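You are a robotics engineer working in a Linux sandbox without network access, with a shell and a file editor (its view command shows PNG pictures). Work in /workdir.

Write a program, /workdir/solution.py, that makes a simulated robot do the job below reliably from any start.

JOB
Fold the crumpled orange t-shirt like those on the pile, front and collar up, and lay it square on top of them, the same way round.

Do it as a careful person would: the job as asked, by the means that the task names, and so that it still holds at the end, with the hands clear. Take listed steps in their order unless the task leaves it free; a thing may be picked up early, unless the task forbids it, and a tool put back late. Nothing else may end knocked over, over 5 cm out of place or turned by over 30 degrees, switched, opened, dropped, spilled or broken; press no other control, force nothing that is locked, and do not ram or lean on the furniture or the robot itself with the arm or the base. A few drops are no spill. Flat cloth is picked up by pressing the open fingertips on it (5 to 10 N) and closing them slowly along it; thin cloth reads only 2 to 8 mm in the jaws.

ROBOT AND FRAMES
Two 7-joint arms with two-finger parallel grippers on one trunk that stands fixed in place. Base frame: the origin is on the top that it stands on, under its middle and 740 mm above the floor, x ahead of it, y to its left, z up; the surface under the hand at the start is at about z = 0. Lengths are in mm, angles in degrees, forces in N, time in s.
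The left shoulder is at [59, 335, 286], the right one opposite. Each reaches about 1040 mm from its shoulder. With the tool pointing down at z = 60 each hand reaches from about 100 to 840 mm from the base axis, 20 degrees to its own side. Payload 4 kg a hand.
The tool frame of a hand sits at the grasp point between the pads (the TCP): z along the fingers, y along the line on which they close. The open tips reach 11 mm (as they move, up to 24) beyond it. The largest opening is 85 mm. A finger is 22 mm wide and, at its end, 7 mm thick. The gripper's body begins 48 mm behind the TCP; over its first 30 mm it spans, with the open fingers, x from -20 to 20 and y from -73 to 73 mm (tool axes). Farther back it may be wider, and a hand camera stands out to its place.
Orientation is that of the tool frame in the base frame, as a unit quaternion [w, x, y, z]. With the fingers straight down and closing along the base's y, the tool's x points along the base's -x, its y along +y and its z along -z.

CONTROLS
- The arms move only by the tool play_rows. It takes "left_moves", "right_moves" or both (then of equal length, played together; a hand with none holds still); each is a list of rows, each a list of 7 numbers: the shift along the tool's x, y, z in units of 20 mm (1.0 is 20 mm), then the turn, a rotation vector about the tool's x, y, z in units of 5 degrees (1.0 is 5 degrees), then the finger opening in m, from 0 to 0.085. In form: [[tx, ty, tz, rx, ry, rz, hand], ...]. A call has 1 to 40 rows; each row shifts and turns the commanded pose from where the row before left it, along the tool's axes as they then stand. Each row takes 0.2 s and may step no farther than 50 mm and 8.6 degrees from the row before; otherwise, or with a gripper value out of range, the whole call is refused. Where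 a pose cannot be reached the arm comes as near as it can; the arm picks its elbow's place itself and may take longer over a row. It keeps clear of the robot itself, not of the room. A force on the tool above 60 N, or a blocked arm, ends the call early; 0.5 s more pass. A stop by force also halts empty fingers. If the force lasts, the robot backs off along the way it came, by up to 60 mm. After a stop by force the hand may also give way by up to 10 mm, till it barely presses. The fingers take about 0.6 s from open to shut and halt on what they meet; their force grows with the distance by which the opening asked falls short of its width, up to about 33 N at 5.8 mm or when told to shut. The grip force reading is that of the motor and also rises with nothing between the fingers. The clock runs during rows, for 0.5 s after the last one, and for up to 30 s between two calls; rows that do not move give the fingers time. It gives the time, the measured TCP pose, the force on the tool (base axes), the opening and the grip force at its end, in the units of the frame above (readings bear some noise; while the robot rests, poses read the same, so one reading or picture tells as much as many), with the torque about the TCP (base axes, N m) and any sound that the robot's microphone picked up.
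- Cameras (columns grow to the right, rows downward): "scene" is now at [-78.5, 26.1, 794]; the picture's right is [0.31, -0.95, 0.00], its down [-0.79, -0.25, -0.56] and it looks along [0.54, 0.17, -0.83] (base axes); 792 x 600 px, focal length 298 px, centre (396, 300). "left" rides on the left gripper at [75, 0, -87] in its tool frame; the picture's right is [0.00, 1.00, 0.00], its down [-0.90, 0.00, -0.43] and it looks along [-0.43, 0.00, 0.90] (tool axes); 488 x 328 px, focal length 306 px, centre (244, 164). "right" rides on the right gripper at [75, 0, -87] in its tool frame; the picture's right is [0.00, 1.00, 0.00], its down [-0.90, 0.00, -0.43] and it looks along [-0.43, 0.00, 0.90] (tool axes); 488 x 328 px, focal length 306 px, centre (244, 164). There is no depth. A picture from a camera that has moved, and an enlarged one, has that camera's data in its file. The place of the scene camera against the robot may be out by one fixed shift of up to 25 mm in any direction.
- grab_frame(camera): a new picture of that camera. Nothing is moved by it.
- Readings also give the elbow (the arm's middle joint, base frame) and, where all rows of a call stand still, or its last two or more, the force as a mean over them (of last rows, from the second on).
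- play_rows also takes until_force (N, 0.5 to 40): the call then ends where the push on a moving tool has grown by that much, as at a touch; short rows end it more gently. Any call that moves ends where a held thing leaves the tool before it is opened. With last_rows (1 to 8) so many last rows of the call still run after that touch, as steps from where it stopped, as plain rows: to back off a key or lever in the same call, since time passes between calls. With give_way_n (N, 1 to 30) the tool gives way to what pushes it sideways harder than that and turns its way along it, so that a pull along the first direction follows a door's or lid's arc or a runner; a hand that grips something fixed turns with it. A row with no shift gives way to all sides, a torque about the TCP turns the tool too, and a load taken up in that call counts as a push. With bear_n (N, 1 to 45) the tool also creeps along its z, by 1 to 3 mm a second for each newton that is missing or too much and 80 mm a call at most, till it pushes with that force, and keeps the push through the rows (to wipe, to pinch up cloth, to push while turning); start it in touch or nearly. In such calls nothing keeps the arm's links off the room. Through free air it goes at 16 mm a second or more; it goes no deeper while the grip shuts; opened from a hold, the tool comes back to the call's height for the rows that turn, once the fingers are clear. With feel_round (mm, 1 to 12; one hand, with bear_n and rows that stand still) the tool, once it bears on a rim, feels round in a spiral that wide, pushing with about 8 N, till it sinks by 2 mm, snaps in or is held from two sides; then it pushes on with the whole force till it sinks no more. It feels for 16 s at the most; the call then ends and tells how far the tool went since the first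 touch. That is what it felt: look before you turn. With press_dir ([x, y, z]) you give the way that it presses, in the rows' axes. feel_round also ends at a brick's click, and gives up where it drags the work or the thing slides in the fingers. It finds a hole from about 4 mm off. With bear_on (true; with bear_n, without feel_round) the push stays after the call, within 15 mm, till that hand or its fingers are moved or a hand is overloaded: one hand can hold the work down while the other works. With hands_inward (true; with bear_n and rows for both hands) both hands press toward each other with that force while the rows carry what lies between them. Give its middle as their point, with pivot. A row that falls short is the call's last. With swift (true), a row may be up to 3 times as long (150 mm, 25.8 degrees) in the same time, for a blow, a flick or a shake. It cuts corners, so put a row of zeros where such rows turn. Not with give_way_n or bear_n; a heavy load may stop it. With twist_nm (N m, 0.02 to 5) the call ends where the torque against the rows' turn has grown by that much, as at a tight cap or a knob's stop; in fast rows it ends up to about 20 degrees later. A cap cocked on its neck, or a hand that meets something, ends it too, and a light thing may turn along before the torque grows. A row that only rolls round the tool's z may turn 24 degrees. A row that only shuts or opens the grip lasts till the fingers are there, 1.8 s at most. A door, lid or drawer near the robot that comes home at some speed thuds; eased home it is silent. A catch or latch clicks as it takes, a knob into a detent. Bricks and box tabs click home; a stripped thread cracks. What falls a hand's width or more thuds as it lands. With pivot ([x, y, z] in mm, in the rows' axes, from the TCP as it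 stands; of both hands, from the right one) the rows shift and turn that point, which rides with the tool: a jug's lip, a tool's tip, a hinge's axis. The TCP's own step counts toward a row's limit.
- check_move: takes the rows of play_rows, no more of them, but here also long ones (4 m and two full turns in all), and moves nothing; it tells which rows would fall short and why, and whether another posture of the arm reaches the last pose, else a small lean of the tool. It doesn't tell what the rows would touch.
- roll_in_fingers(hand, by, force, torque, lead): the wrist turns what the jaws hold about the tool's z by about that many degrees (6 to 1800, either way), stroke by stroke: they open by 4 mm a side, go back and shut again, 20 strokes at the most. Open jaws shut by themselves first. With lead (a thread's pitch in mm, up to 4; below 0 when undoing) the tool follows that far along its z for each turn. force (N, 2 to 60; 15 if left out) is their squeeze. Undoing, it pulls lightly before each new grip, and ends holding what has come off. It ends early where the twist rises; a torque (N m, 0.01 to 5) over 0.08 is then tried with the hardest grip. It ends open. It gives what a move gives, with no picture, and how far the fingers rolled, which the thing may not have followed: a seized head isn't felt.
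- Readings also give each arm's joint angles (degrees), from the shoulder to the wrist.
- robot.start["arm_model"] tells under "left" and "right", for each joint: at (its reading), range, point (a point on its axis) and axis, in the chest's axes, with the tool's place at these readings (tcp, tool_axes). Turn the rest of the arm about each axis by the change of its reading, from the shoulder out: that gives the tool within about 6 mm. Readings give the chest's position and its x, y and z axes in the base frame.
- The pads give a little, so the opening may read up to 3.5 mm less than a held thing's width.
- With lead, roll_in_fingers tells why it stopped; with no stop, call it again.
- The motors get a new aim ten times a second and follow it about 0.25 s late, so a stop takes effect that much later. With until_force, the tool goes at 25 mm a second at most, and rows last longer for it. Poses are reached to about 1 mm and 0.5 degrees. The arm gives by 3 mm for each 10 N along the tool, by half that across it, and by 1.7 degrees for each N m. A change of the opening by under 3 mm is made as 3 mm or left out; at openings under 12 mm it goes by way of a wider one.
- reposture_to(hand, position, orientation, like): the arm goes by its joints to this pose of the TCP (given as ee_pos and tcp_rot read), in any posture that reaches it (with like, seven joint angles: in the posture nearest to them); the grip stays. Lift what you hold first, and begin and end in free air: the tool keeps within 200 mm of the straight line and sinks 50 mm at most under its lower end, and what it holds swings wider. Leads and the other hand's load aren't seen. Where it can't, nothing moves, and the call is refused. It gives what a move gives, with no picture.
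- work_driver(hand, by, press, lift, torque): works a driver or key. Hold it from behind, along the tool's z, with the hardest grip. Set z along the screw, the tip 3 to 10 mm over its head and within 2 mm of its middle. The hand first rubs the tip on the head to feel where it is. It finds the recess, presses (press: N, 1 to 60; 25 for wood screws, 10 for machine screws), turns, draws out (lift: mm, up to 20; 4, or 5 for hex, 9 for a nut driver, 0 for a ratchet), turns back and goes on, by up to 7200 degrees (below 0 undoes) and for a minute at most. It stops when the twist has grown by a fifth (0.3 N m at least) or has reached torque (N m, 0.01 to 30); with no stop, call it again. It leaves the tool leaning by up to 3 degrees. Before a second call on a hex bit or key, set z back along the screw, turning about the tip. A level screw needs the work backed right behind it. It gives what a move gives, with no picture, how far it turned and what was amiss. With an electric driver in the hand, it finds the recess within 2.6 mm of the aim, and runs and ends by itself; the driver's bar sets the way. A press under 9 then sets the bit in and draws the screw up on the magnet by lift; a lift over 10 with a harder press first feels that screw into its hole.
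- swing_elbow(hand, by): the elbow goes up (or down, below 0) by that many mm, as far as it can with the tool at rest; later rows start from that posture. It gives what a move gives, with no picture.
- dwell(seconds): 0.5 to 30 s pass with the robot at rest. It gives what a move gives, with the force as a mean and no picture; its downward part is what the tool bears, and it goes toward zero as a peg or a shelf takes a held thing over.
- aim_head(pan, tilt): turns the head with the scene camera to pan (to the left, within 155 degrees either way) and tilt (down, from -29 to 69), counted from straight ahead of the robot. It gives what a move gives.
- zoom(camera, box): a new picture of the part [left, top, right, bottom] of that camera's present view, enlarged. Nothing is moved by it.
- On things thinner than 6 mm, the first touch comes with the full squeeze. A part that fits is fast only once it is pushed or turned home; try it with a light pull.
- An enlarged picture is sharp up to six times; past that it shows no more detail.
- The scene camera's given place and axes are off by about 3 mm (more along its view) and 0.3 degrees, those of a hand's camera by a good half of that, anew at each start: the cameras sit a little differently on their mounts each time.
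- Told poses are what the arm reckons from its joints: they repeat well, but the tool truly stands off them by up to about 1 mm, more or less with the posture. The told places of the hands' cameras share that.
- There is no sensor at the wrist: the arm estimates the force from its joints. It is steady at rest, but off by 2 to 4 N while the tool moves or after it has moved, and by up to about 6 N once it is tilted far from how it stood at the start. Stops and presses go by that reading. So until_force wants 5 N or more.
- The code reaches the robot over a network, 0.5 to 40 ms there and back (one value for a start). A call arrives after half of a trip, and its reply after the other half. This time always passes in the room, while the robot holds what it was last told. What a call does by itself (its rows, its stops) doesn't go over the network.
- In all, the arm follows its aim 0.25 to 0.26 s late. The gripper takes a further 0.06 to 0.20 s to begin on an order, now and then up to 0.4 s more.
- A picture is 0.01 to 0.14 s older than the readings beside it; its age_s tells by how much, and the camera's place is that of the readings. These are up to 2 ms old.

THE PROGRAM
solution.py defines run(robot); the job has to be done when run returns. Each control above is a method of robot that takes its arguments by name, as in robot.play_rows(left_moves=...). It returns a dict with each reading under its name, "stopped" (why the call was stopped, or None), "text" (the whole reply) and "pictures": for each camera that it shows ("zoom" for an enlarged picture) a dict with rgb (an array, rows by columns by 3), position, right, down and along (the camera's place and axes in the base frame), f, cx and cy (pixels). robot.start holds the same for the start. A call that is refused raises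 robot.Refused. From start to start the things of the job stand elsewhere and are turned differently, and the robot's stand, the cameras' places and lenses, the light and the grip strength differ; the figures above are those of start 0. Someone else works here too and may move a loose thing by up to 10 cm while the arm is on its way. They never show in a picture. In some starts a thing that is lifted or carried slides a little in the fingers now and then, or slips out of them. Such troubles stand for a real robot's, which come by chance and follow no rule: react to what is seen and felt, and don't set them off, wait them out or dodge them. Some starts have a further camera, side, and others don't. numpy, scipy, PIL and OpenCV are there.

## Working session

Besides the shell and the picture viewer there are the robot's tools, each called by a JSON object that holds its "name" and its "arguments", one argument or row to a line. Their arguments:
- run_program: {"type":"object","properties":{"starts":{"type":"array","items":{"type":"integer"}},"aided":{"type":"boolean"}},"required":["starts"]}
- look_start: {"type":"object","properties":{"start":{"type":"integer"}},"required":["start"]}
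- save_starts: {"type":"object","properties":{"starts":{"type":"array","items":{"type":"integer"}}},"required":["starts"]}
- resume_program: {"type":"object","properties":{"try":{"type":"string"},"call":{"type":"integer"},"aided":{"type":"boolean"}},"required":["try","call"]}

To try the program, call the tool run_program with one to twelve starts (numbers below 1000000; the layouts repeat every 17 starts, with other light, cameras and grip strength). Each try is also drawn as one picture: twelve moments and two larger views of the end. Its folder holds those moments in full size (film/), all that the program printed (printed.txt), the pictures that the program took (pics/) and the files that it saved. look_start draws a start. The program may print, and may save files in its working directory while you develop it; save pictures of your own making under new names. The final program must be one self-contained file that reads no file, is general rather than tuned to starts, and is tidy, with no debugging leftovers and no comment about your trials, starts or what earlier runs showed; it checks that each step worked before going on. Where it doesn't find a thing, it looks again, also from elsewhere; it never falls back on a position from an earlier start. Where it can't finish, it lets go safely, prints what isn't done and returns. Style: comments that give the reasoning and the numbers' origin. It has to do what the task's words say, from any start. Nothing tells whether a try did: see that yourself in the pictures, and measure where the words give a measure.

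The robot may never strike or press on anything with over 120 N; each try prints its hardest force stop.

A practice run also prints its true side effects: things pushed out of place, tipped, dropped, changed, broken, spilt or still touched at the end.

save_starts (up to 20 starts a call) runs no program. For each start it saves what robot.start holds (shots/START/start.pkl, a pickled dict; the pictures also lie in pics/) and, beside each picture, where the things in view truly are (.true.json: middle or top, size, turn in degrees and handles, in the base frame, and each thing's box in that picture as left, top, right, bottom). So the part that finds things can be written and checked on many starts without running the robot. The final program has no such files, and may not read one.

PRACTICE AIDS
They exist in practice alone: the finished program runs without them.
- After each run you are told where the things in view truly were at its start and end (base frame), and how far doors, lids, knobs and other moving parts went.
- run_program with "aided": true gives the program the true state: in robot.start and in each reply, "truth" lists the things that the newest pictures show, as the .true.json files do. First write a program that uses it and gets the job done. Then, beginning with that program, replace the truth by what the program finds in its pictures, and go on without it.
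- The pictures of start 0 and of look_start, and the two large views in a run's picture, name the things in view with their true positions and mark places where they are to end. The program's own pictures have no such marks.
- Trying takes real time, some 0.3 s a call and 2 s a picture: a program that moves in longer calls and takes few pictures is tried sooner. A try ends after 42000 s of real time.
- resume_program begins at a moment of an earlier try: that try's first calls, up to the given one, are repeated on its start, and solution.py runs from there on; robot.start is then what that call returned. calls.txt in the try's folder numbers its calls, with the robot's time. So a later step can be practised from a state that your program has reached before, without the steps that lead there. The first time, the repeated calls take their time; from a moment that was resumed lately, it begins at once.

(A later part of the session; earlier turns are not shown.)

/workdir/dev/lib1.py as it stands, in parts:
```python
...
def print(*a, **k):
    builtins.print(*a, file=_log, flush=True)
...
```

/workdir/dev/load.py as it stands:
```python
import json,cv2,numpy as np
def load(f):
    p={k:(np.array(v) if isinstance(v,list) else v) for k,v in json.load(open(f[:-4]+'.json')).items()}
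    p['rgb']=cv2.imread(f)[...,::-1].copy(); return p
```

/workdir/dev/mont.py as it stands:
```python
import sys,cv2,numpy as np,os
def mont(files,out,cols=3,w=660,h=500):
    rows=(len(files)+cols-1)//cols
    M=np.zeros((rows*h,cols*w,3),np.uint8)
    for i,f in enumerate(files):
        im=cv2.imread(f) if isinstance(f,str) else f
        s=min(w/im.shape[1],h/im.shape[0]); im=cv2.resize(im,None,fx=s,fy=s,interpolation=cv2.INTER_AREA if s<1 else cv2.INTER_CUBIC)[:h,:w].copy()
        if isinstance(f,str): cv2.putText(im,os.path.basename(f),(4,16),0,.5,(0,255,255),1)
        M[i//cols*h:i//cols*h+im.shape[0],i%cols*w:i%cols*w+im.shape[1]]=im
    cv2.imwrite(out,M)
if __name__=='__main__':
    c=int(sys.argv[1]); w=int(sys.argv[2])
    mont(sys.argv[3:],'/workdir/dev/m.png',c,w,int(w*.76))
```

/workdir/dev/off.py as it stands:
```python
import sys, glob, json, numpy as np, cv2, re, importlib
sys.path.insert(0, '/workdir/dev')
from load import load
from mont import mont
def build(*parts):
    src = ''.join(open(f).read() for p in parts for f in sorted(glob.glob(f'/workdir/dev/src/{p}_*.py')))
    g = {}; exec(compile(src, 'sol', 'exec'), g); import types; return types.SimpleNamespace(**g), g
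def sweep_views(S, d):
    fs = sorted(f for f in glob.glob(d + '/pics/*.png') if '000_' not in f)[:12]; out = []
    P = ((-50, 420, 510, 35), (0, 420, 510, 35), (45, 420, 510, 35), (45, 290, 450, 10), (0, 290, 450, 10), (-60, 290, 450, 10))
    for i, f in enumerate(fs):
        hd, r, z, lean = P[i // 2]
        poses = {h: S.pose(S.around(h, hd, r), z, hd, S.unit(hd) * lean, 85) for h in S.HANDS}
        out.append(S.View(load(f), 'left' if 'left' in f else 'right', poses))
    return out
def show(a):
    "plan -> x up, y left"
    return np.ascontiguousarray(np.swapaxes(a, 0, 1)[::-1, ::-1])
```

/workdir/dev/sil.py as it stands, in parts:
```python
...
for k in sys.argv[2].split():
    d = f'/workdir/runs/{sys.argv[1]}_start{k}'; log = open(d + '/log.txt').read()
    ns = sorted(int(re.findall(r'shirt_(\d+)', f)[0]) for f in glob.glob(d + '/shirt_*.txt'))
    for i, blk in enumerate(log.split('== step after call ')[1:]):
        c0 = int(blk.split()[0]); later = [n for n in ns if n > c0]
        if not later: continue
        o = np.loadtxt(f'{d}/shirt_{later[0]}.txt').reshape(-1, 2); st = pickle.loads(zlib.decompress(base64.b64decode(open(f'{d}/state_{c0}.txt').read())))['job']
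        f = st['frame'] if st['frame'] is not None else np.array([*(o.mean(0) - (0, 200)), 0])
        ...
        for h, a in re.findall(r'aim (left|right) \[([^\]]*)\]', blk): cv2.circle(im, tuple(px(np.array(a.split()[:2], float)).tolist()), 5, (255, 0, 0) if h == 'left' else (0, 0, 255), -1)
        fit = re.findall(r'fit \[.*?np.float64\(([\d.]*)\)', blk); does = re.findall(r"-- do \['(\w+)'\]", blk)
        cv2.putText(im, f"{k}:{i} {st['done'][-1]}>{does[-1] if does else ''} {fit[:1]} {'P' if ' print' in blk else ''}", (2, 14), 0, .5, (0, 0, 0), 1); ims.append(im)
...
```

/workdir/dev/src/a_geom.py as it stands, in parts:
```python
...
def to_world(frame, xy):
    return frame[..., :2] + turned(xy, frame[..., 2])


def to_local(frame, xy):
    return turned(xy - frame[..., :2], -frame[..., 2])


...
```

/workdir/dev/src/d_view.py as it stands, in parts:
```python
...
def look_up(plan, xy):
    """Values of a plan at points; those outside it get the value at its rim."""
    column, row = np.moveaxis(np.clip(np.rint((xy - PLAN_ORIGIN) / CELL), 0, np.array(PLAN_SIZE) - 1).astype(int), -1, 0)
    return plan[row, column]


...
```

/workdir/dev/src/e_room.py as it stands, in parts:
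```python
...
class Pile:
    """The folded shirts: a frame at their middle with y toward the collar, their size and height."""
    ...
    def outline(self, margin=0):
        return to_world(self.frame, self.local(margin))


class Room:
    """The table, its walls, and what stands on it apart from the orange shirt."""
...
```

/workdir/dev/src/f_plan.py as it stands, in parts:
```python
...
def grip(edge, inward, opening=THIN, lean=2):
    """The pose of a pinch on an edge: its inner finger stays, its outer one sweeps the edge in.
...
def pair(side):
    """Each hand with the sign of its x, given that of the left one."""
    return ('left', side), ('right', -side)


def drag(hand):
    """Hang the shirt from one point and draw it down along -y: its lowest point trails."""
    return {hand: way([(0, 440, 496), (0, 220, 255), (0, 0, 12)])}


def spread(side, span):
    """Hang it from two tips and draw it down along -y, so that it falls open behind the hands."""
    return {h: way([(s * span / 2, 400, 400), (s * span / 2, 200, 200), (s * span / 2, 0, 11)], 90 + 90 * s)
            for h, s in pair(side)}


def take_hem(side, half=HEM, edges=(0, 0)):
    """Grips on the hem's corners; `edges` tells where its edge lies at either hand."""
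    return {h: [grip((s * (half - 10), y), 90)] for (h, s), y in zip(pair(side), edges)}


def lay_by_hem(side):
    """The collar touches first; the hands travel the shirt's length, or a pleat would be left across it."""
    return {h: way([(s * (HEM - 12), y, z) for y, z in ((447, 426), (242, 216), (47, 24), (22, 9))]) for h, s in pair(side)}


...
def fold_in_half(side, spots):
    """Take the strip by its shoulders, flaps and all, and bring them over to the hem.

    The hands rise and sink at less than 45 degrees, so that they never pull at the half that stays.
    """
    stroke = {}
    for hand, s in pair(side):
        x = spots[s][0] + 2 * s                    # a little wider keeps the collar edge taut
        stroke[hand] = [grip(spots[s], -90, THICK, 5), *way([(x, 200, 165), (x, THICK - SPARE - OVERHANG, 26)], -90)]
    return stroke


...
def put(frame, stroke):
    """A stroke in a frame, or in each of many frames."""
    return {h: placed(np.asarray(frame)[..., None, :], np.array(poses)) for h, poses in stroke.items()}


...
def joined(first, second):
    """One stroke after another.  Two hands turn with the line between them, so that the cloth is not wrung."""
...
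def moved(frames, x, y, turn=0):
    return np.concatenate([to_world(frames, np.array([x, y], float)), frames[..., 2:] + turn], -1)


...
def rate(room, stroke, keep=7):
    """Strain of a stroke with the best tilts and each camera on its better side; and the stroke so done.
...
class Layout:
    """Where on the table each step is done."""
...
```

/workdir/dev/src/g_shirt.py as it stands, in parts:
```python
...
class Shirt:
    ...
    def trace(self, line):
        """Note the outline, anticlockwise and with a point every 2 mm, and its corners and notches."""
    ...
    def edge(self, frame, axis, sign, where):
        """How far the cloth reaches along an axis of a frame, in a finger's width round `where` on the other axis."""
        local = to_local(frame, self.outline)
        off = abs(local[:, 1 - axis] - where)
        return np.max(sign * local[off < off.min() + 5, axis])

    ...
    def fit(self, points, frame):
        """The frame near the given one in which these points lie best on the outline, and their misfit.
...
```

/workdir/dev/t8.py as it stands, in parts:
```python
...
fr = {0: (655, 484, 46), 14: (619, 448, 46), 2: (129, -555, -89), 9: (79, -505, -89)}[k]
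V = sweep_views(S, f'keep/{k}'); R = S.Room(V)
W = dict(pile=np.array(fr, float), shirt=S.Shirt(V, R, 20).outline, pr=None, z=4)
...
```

View /workdir/dev/m.png

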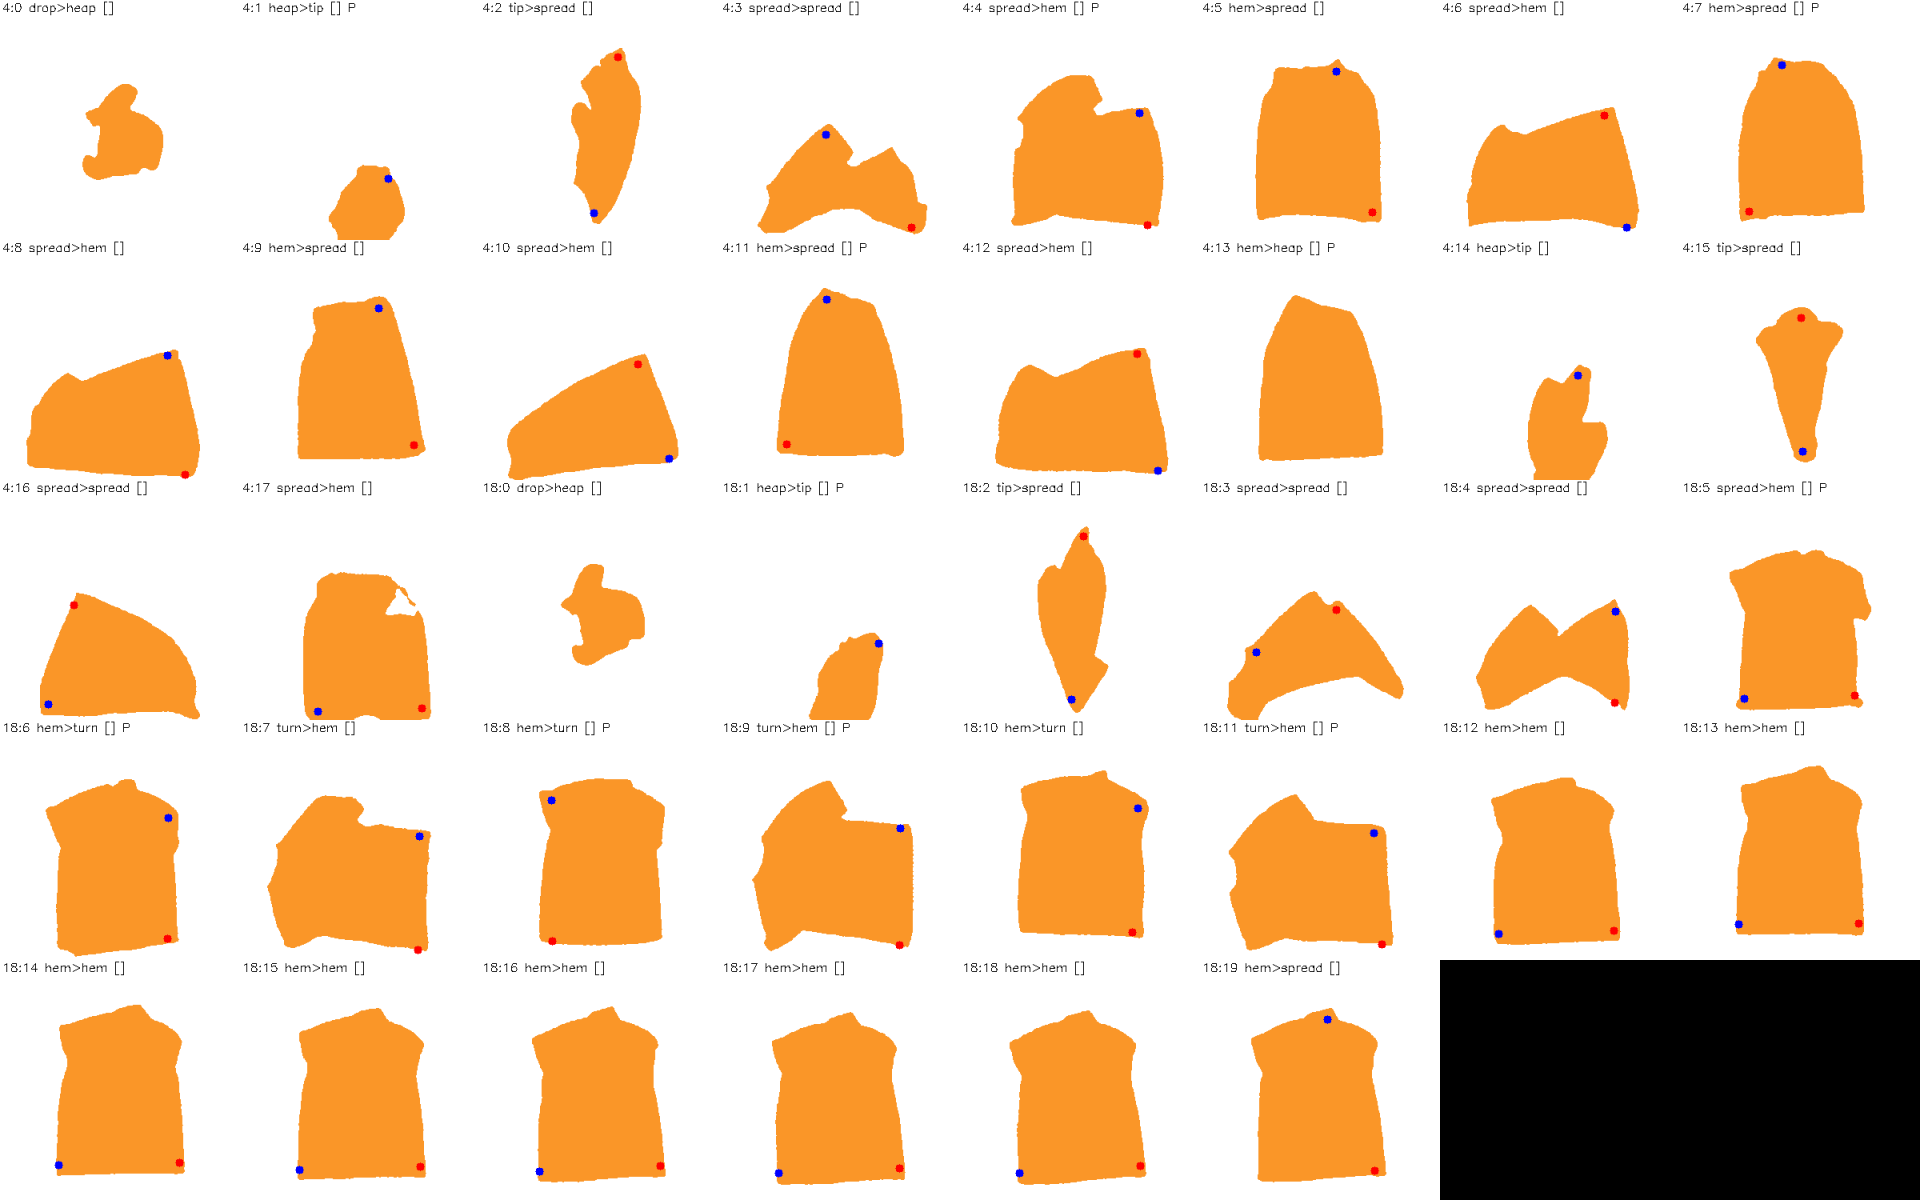

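```bash
cd /workdir/dev; grep -m3 " fit " ../runs/025_start18/log.txt; cat > lays.py <<'EOF'
"""lays.py 'runs' name: silhouettes after a stroke of that name"""
from off import *
import zlib, base64, pickle
S, g = build('[a-i]'); ims = []
for d in sorted(x for r in sys.argv[1].split() for x in glob.glob(f'/workdir/runs/{r}_start*')):
    log = open(d + '/log.txt').read(); k = d.split('start')[1]
    ns = sorted(int(re.findall(r'shirt_(\d+)', f)[0]) for f in glob.glob(d + '/shirt_*.txt'))
    for i, blk in enumerate(log.split('== step after call ')[1:]):
        c0 = int(blk.split()[0]); later = [n for n in ns if n > c0]
        if not later or (k == '18' and i > 12) or (k == '4' and i > 9): continue
        o = np.loadtxt(f'{d}/shirt_{later[0]}.txt').reshape(-1, 2); st = pickle.loads(zlib.decompress(base64.b64decode(open(f'{d}/state_{c0}.txt').read())))['job']
        if st['done'][-1] != sys.argv[2]: continue
        s = object.__new__(S.Shirt); s.trace(o); f, mis = s.fit(S.BODY, st['frame'])
        im = np.full((300, 300, 3), 255, 'u1'); px = lambda p: np.rint(S.to_local(f, p) * (.5, -.5) + (150, 280)).astype(np.int32)
        cv2.fillPoly(im, [px(o)], (40, 150, 250))
        for q in px(S.to_world(f, S.BODY)): cv2.circle(im, tuple(q.tolist()), 1, (0, 0, 0), -1)
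        x, y = S.to_local(f, s.outline).T
        for sd in (1, -1): cv2.circle(im, tuple(px(s.outline[np.argmax(sd * x + y / 2)]).tolist()), 4, (255, 0, 0), -1)
        does = re.findall(r"-- do \['(\w+)'\]", blk)
        cv2.putText(im, f"{d.split('/')[-1][1:3]}/{k}:{i} {st['done'][-2]}>.>{does[-1] if does else ''}", (2, 16), 0, .6, (0, 0, 0), 1)
        cv2.putText(im, f"m{mis:.0f} sh{s.edge(f,0,-1,380):.0f},{s.edge(f,0,1,380):.0f} w{-x.min():.0f},{x.max():.0f}", (2, 38), 0, .6, (0, 0, 200), 2); ims.append((mis, im))
ims = [im for _, im in sorted(ims, key=lambda p: p[0])]; print(len(ims))
mont(ims, 'm.png', 9, 220, 220)
EOF
python3 lays.py "025 023" hem
```

```text
   fit [array([ 150.,  330., -108.]), np.float32(39.0)] print
   fit [array([244.,  -7., -26.]), np.float32(22.0)] print
   fit [array([236., 105., -23.]), np.float32(38.0)]
58
```

View /workdir/dev/m.png

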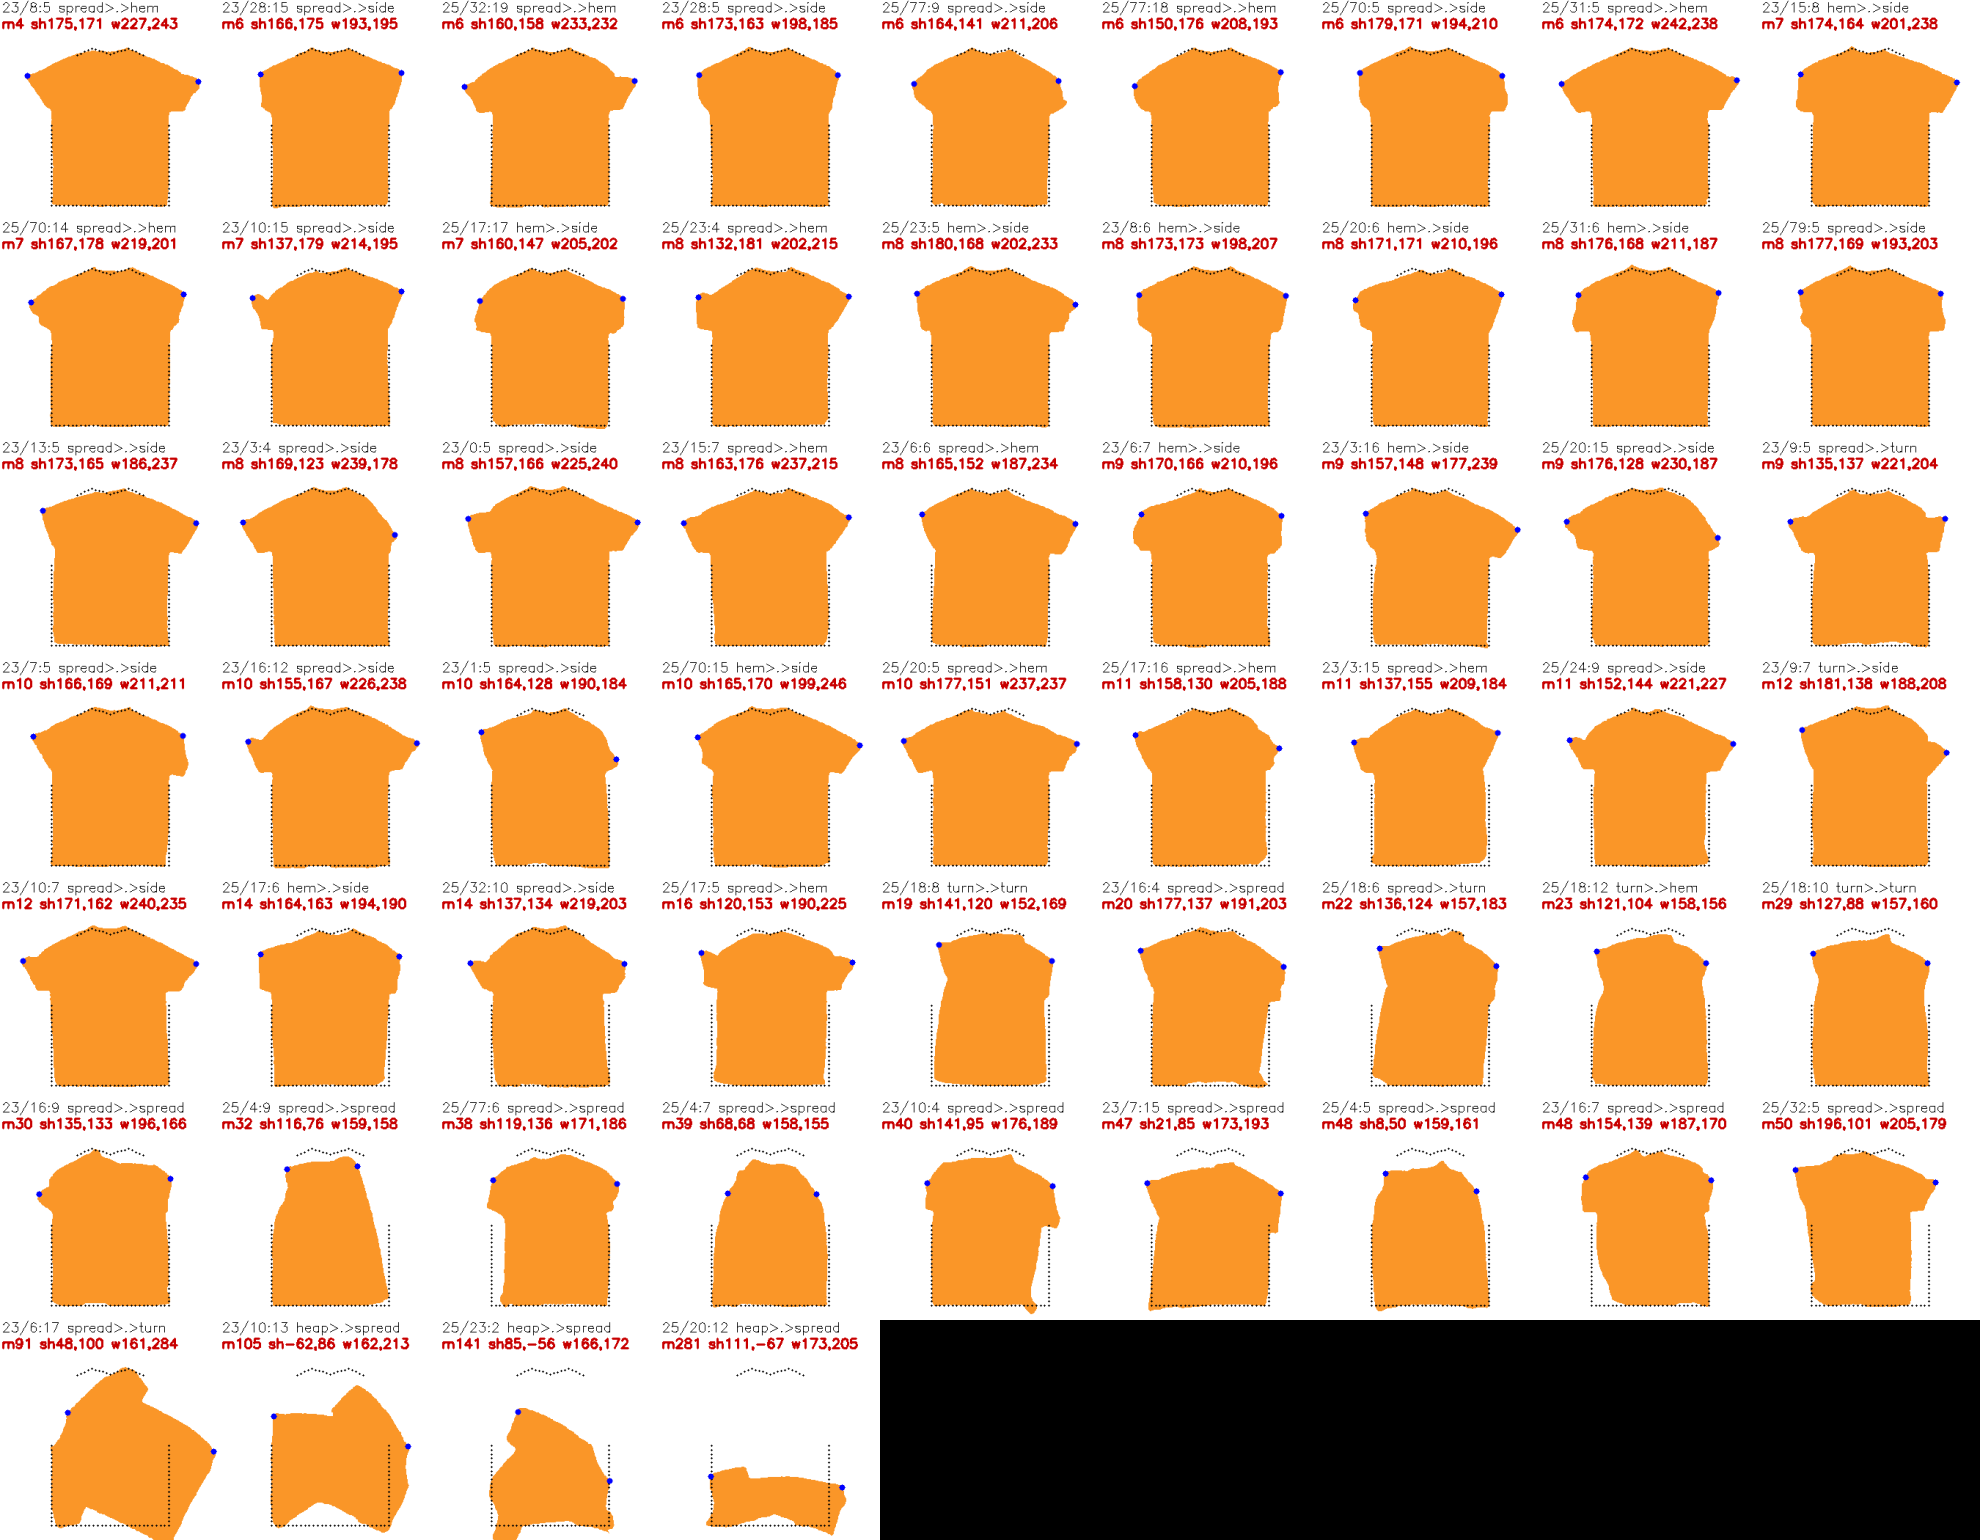

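```bash
cd /workdir/dev; cat > t16.py <<'EOF'
"""layouts drawn, with ratings of the strokes from the flat place"""
from off import *
import time
S, g = build('[a-i]'); np.set_printoptions(precision=0, suppress=True, linewidth=250); ims = []
for k, fr in ((0, (655, 484, 46)), (14, (619, 448, 46)), (2, (129, -555, -89)), (9, (79, -505, -89))):
    R = S.Room(sweep_views(S, f'keep/{k}')); P = S.Pile(np.array(fr, float), np.array([188., 228]), 42); c = time.process_time(); L = S.Layout(R, P)
    print(k, 'flat', L.flat, 'spread', L.spread, L.drags, 'side', L.side, 'shift', L.shift, 'cpu', round(time.process_time() - c))
    im = np.full((1200, 900, 3), 255, 'u1'); im[R.top] = 220; im[R.things] = (60, 160, 60); im[R.blind] = 120
    px = lambda p: np.rint((p - S.PLAN_ORIGIN) / S.CELL).astype(np.int32)
    for x, y, r, _ in S.POSTS: cv2.circle(im, tuple(px(np.array([x, y])).tolist()), r // 2, (0, 0, 0), -1)
    for f, shape, st, col in ((L.flat, S.FLAT, S.lay_by_hem(-L.side), (0, 120, 255)), (L.spread, S.SPREAD, S.spread(L.spread_side, 470), (255, 0, 255)), *[(L.drags[h], S.DRAGGED, S.drag(h), (200, 120, 0)) for h in S.HANDS]):
        cv2.polylines(im, [cv2.convexHull(px(S.to_world(f, shape)))], True, col, 2)
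        for h, p in S.put(f, st).items():
            cv2.circle(im, tuple(px(p[0, :2]).tolist()), 9, col, -1); cv2.circle(im, tuple(px(p[0, :2]).tolist()), 4, (255, 0, 0) if h == 'left' else (0, 0, 255), -1); print('   ', h, 'hang to edge', S.look_up(R.to_edge, p[0, :2]).round(), end='')
    print()
    ims.append(show(im)[:700, 100:1100])
    hem = lambda f, s: S.joined(S.put(f, S.take_hem(s)), S.put(L.flat, S.lay_by_hem(-L.side)))
    print('   hem keep/flip', [round(float(S.rate(R, hem(L.flat, s))[0]), 1) for s in (-L.side, L.side)], 'from spread', [round(float(S.rate(R, hem(S.moved(L.spread, 0, 330, 180), s))[0]), 1) for s in (1, -1)])
    print('   shoulders', [round(float(S.rate(R, S.joined(S.put(L.flat, {h: [S.grip((s * 185, 350), -90 - s * 55)] for h, s in S.pair(sd)}), S.put(L.spread, S.spread(L.spread_side, 470))))[0]), 1) for sd in (1, -1)])
mont(ims, 'm.png', 2, 900, 630)
EOF
python3 t16.py
```

```text
0 flat [259.  26. 326.] spread [175. 306. 250.] {'left': array([336., 565., 194.]), 'right': array([154.,  61., 300.])} side 1 shift [0. 0.] cpu 17
    left hang to edge 332.0    right hang to edge 116.0    left hang to edge 170.0    right hang to edge -28.0    left hang to edge 126.0    right hang to edge 160.0
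   hem keep/flip [2.1, 3.0] from spread [1.8, 99.7]
   shoulders [88.5, 2.4]
14 flat [259.  19. 326.] spread [175. 299. 240.] {'left': array([266., 530., 204.]), 'right': array([161., -16., 306.])} side 1 shift [0. 0.] cpu 12
    left hang to edge 336.0    right hang to edge 111.0    left hang to edge 104.0    right hang to edge -18.0    left hang to edge 118.0    right hang to edge 147.0
   hem keep/flip [2.7, 3.6] from spread [2.0, 108.5]
   shoulders [82.9, 2.3]
2 flat [420.  96. 166.] spread [ 196. -156.  276.] {'left': array([406.,  89., 184.]), 'right': array([ 476., -394.,   10.])} side -1 shift [  0. 120.] cpu 26
    left hang to edge 264.0    right hang to edge 198.0    left hang to edge 84.0    right hang to edge 36.0    left hang to edge 218.0    right hang to edge 254.0
   hem keep/flip [2.0, 2.3] from spread [2.0, 98.2]
   shoulders [3.9, 149.0]
9 flat [364. 145. 170.] spread [ 294. -219.  350.] {'left': array([406.,  96., 184.]), 'right': array([ 441., -429.,   10.])} side -1 shift [  0. 200.] cpu 23
    left hang to edge 284.0    right hang to edge 170.0    left hang to edge 274.0    right hang to edge 8.0    left hang to edge 166.0    right hang to edge 238.0
   hem keep/flip [3.1, 3.2] from spread [3.1, 3.0]
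   shoulders [13.9, 21.7]
```

View /workdir/dev/m.png

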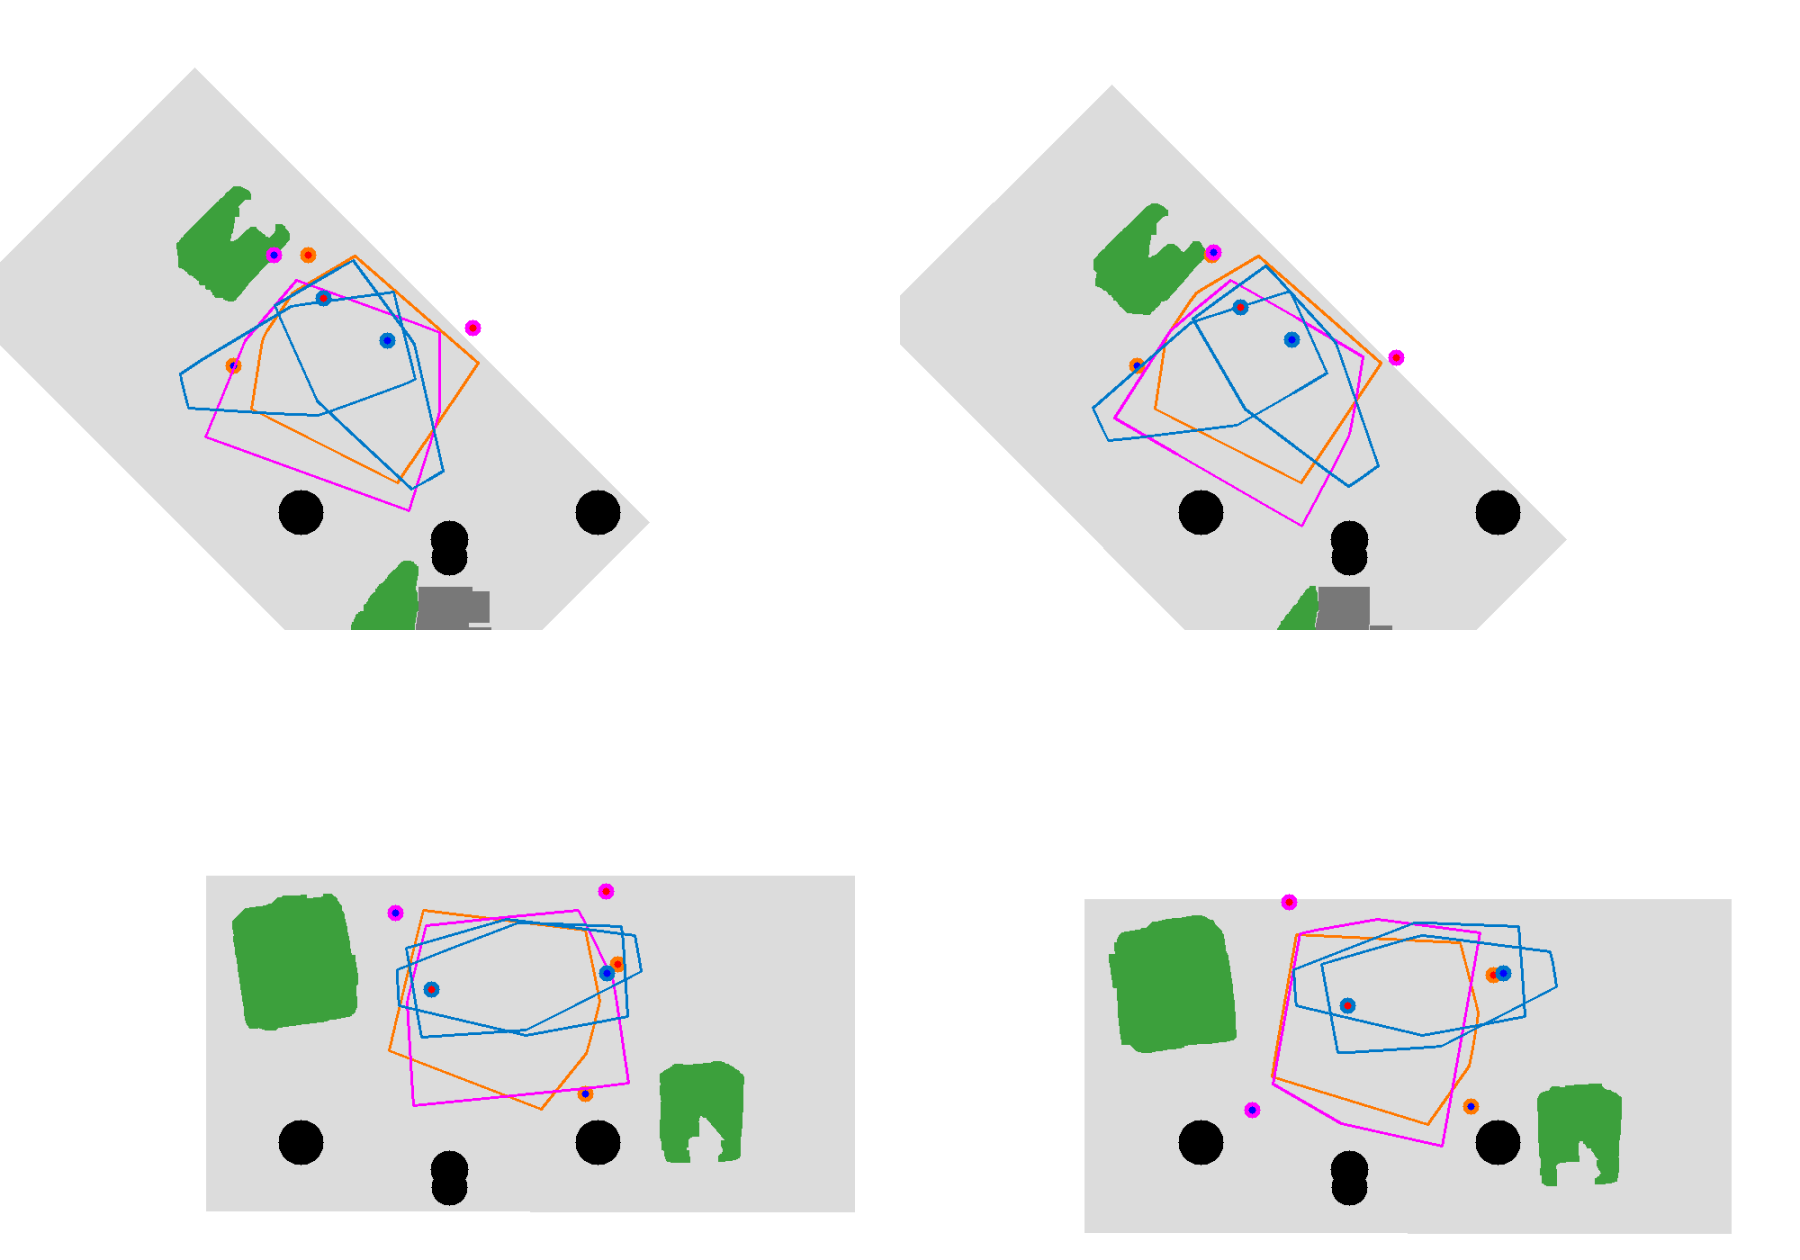

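```bash
cd /workdir/runs; awk "/do \['half'\]/,/do \['stack'\]/" 025_start23/log.txt | grep -v " pic \|thing" | cut -c1-330; echo;  awk "/do \['half'\]/,/do \['stack'\]/" 025_start17/log.txt | grep -v " pic \|thing" | cut -c1-330 | head -14
```

```text
-- do ['half'] t=320.7 rating 6.4
#144 [1754s t=325.6 cpu0.2] approach18  [344,226,224] F[-1,0,2] o72.1 g0 q[40,18,45,111,-26,75,-1] | [413,60,302] F[2,0,-1] o73.1 g0 q[34,30,-15,68,-1,80,-65]
#145 [1756s t=328.3 cpu0.0] straighten0  [344,226,223] F[-1,1,0] o72.1 g0 q[5,15,1,110,-16,71,-15] | [413,60,302] F[2,0,-1] o73.1 g0 q[34,30,-15,68,-1,80,-65]
#146 [1759s t=332.4 cpu0.0] approach17  [322,274,116] F[0,0,1] o59.8 g0 q[30,20,27,128,-15,44,-141] | [423,198,117] F[2,-1,-2] o61.2 g0 q[46,62,-10,42,-5,83,-82]
#147 [1760s t=334.2 cpu0.0] straighten0  [322,274,116] F[0,0,0] o59.8 g0 q[11,19,2,127,-4,42,-154] | [423,198,117] F[2,-1,-1] o61.2 g0 q[46,62,-10,42,-5,83,-82]
   aim left [307. 255.   2. 148.  -9.  -1.  60.] moved -7
   aim right [406. 179.   2. -32. -15.   3.  60.] moved -7
#150 [1765s t=335.6 cpu0.0] pinch4  [325,281,23] F[-1,0,8] o60.5 g1 q[10,34,2,131,-7,23,-150] | [426,204,23] F[2,1,1] o61.2 g0 q[46,69,-11,44,-3,74,-81]
#151 [1789s t=337.6 cpu0.0] pinch7  [311,255,28] F[2,3,5] o13.3 g2 q[15,33,2,133,-9,22,-153] | [413,181,29] F[4,1,7] o11.6 g1 q[44,64,-11,54,-3,69,-80]
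#152 [1811s t=339.1 cpu0.0] pinch1  [311,255,28] F[1,2,7] o4.4 g29 q[15,33,2,133,-9,23,-153] | [412,179,29] F[0,-2,9] o3.7 g28 q[44,64,-11,54,-3,69,-80]
#153 [1863s t=342.7 cpu0.0] lead15  [124,-55,48] F[1,1,2] o3.7 g28 q[61,38,-11,113,-14,36,-156] | [226,-128,45] F[-1,2,0] o3.7 g29 q[18,33,-19,134,-12,23,-55]
#154 [1890s t=344.8 cpu0.0] release7  [96,-100,119] F[0,2,-1] o15.6 g0 q[70,33,-6,103,-16,49,-162] | [198,-173,115] F[1,-1,0] o15.6 g0 q[7,17,-24,138,-13,37,-52]
#155 [1891s t=346.6 cpu0.0] straighten0  [96,-100,118] F[0,2,-1] o15.6 g0 q[70,33,-6,103,-16,49,-162] | [198,-173,115] F[2,0,1] o15.6 g0 q[26,15,-2,138,-22,39,-41]
#156 [1894s t=350.4 cpu0.2] look_at11  [295,37,233] F[-2,0,1] o52.4 g0 q[24,12,4,123,-50,55,-163] | [233,-76,235] F[-1,0,0] o52.0 g0 q[24,4,-8,123,-28,56,-45]
#157 [1895s t=352.6 cpu0.0] look_at11 stopped in row 6 (left hand): the arm was blocked (arm near the other arm); the commanded pose is now the measured one [334,84,268] F[0,-2,2] o68.3 g0 q[68,33,78,105,-51,99,-176] | [238,-38,269] F[1,-1,-1] o68.3 g0 q[48,8,-7,106,-4,67,-83]
Trying again: a move ended early: stopped in row 6 (left hand): the arm was blocked (arm near the other arm); the commanded pose is now the measured one
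#158 [1897s t=354.5 cpu0.0] let_go1  [335,86,268] F[-2,-2,1] o85.3 g0 q[67,33,78,105,-51,99,-176] | [238,-38,269] F[1,-1,-1] o85.3 g0 q[48,8,-7,106,-4,67,-82]
#159 [1897s t=355.3 cpu0.0] let_go1  [335,84,269] F[-2,0,0] o85.3 g0 q[74,42,90,101,-51,108,-175] | [238,-38,268] F[1,-1,-1] o85.3 g0 q[48,8,-7,106,-4,67,-82]
#160 [1909s t=372.2 cpu0.0] straighten0  [335,84,269] F[-2,1,1] o85.3 g0 q[20,18,-2,99,-24,77,148] | [238,-38,269] F[1,-1,-1] o85.3 g0 q[48,8,-7,106,-4,67,-82]
#161 [1910s t=374.2 cpu0.0] look_at7  [380,213,336] F[-1,-2,1] o85.3 g0 q[-6,27,10,93,-40,106,134] | [243,39,341] F[2,0,-2] o85.3 g0 q[67,24,-10,73,16,98,-103]
   print area 2708 at [-4. 40.] views 1
   squared [array([198., -51., -30.]), array([182., 204.]), np.float64(8.0)] print
   faces_up True print
#167 [1914s t=377.4 cpu0.0] look_at8  [592,464,422] F[1,-1,1] o85.3 g0 q[-11,29,28,51,-31,98,105] | [422,166,498] F[0,2,0] o85.3 g0 q[62,18,-5,64,27,65,-106]
#168 [1916s t=380.2 cpu0.0] straighten0  [592,463,422] F[0,0,0] o85.3 g0 q[-24,29,-1,50,-16,95,97] | [422,166,497] F[0,2,0] o85.3 g0 q[62,18,-5,64,27,66,-106]
   find_pile {'frame': array([651., 484.,  47.]), 'size': array([188., 227.]), 'top': np.float64(41.60023999879999), 'body': array([184., 215.])}
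-- do ['stack'] t=380.2 rating 8.2

-- do ['half'] t=347.9 rating 4.2
#155 [1887s t=352.9 cpu0.2] approach17  [368,250,220] F[2,0,0] o73.2 g0 q[18,21,43,116,-41,79,20] | [380,140,256] F[2,0,0] o72.5 g0 q[18,25,-28,107,-52,27,-31]
#156 [1889s t=355.5 cpu0.0] straighten0  [368,250,220] F[0,1,0] o73.2 g0 q[-14,18,1,114,-32,70,7] | [380,140,256] F[2,0,0] o72.5 g0 q[18,25,-28,107,-52,27,-31]
#157 [1890s t=357.4 cpu0.0] straighten0  [368,250,220] F[0,1,0] o73.2 g0 q[-14,18,1,114,-32,70,7] | [381,139,256] F[1,-1,-2] o72.5 g0 q[37,22,-1,108,-66,36,-20]
#158 [1893s t=361.3 cpu0.0] approach16  [353,259,116] F[1,0,0] o61.2 g0 q[36,20,35,128,-25,40,-129] | [454,206,116] F[0,-2,-1] o60.4 g0 q[56,66,21,32,-25,90,-79]
#159 [1895s t=363.5 cpu0.0] straighten0  [353,260,116] F[2,0,-1] o61.2 g0 q[11,18,2,127,-8,36,-147] | [454,207,116] F[0,-2,0] o60.4 g0 q[56,66,21,32,-25,90,-79]
   aim left [338. 238.   2. 145.  -3.  -4.  60.] moved -6
   aim right [434. 182.   2. -35.  -9.  -0.  60.] moved 0
#162 [1902s t=364.9 cpu0.0] pinch4  [355,263,22] F[2,-1,4] o61.2 g1 q[7,34,-1,132,-14,17,-140] | [454,207,22] F[-1,-2,4] o60.4 g0 q[56,70,20,39,-26,79,-76]
#163 [1930s t=366.9 cpu0.0] pinch7  [340,241,27] F[2,1,4] o12.0 g1 q[12,33,0,133,-16,16,-143] | [438,183,28] F[2,1,5] o12.4 g1 q[58,65,20,51,-25,73,-73]
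#164 [1962s t=368.4 cpu0.0] pinch1  [339,240,28] F[1,-1,6] o4.3 g39 q[12,32,-1,134,-16,16,-142] | [438,182,28] F[1,-1,7] o4.0 g39 q[57,65,20,52,-25,73,-73]
#165 [2049s t=372.0 cpu0.0] lead15  [142,-47,46] F[3,-1,1] o4.0 g38 q[70,36,-2,115,-12,33,-157] | [239,-118,48] F[0,0,0] o4.0 g38 q[40,32,10,131,-39,34,-30]
#166 [2114s t=374.0 cpu0.0] release7  [111,-91,116] F[1,-1,0] o16.1 g0 q[82,30,7,105,-16,48,-161] | [209,-160,117] F[1,-2,-1] o16.1 g0 q[42,17,16,136,-28,43,-38]
#167 [2126s t=378.0 cpu0.0] look_at12  [389,226,338] F[2,0,-1] o85.2 g0 q[14,23,20,82,-24,106,-110] | [257,32,340] F[0,-2,0] o85.2 g0 q[84,22,20,77,7,92,-94]
```

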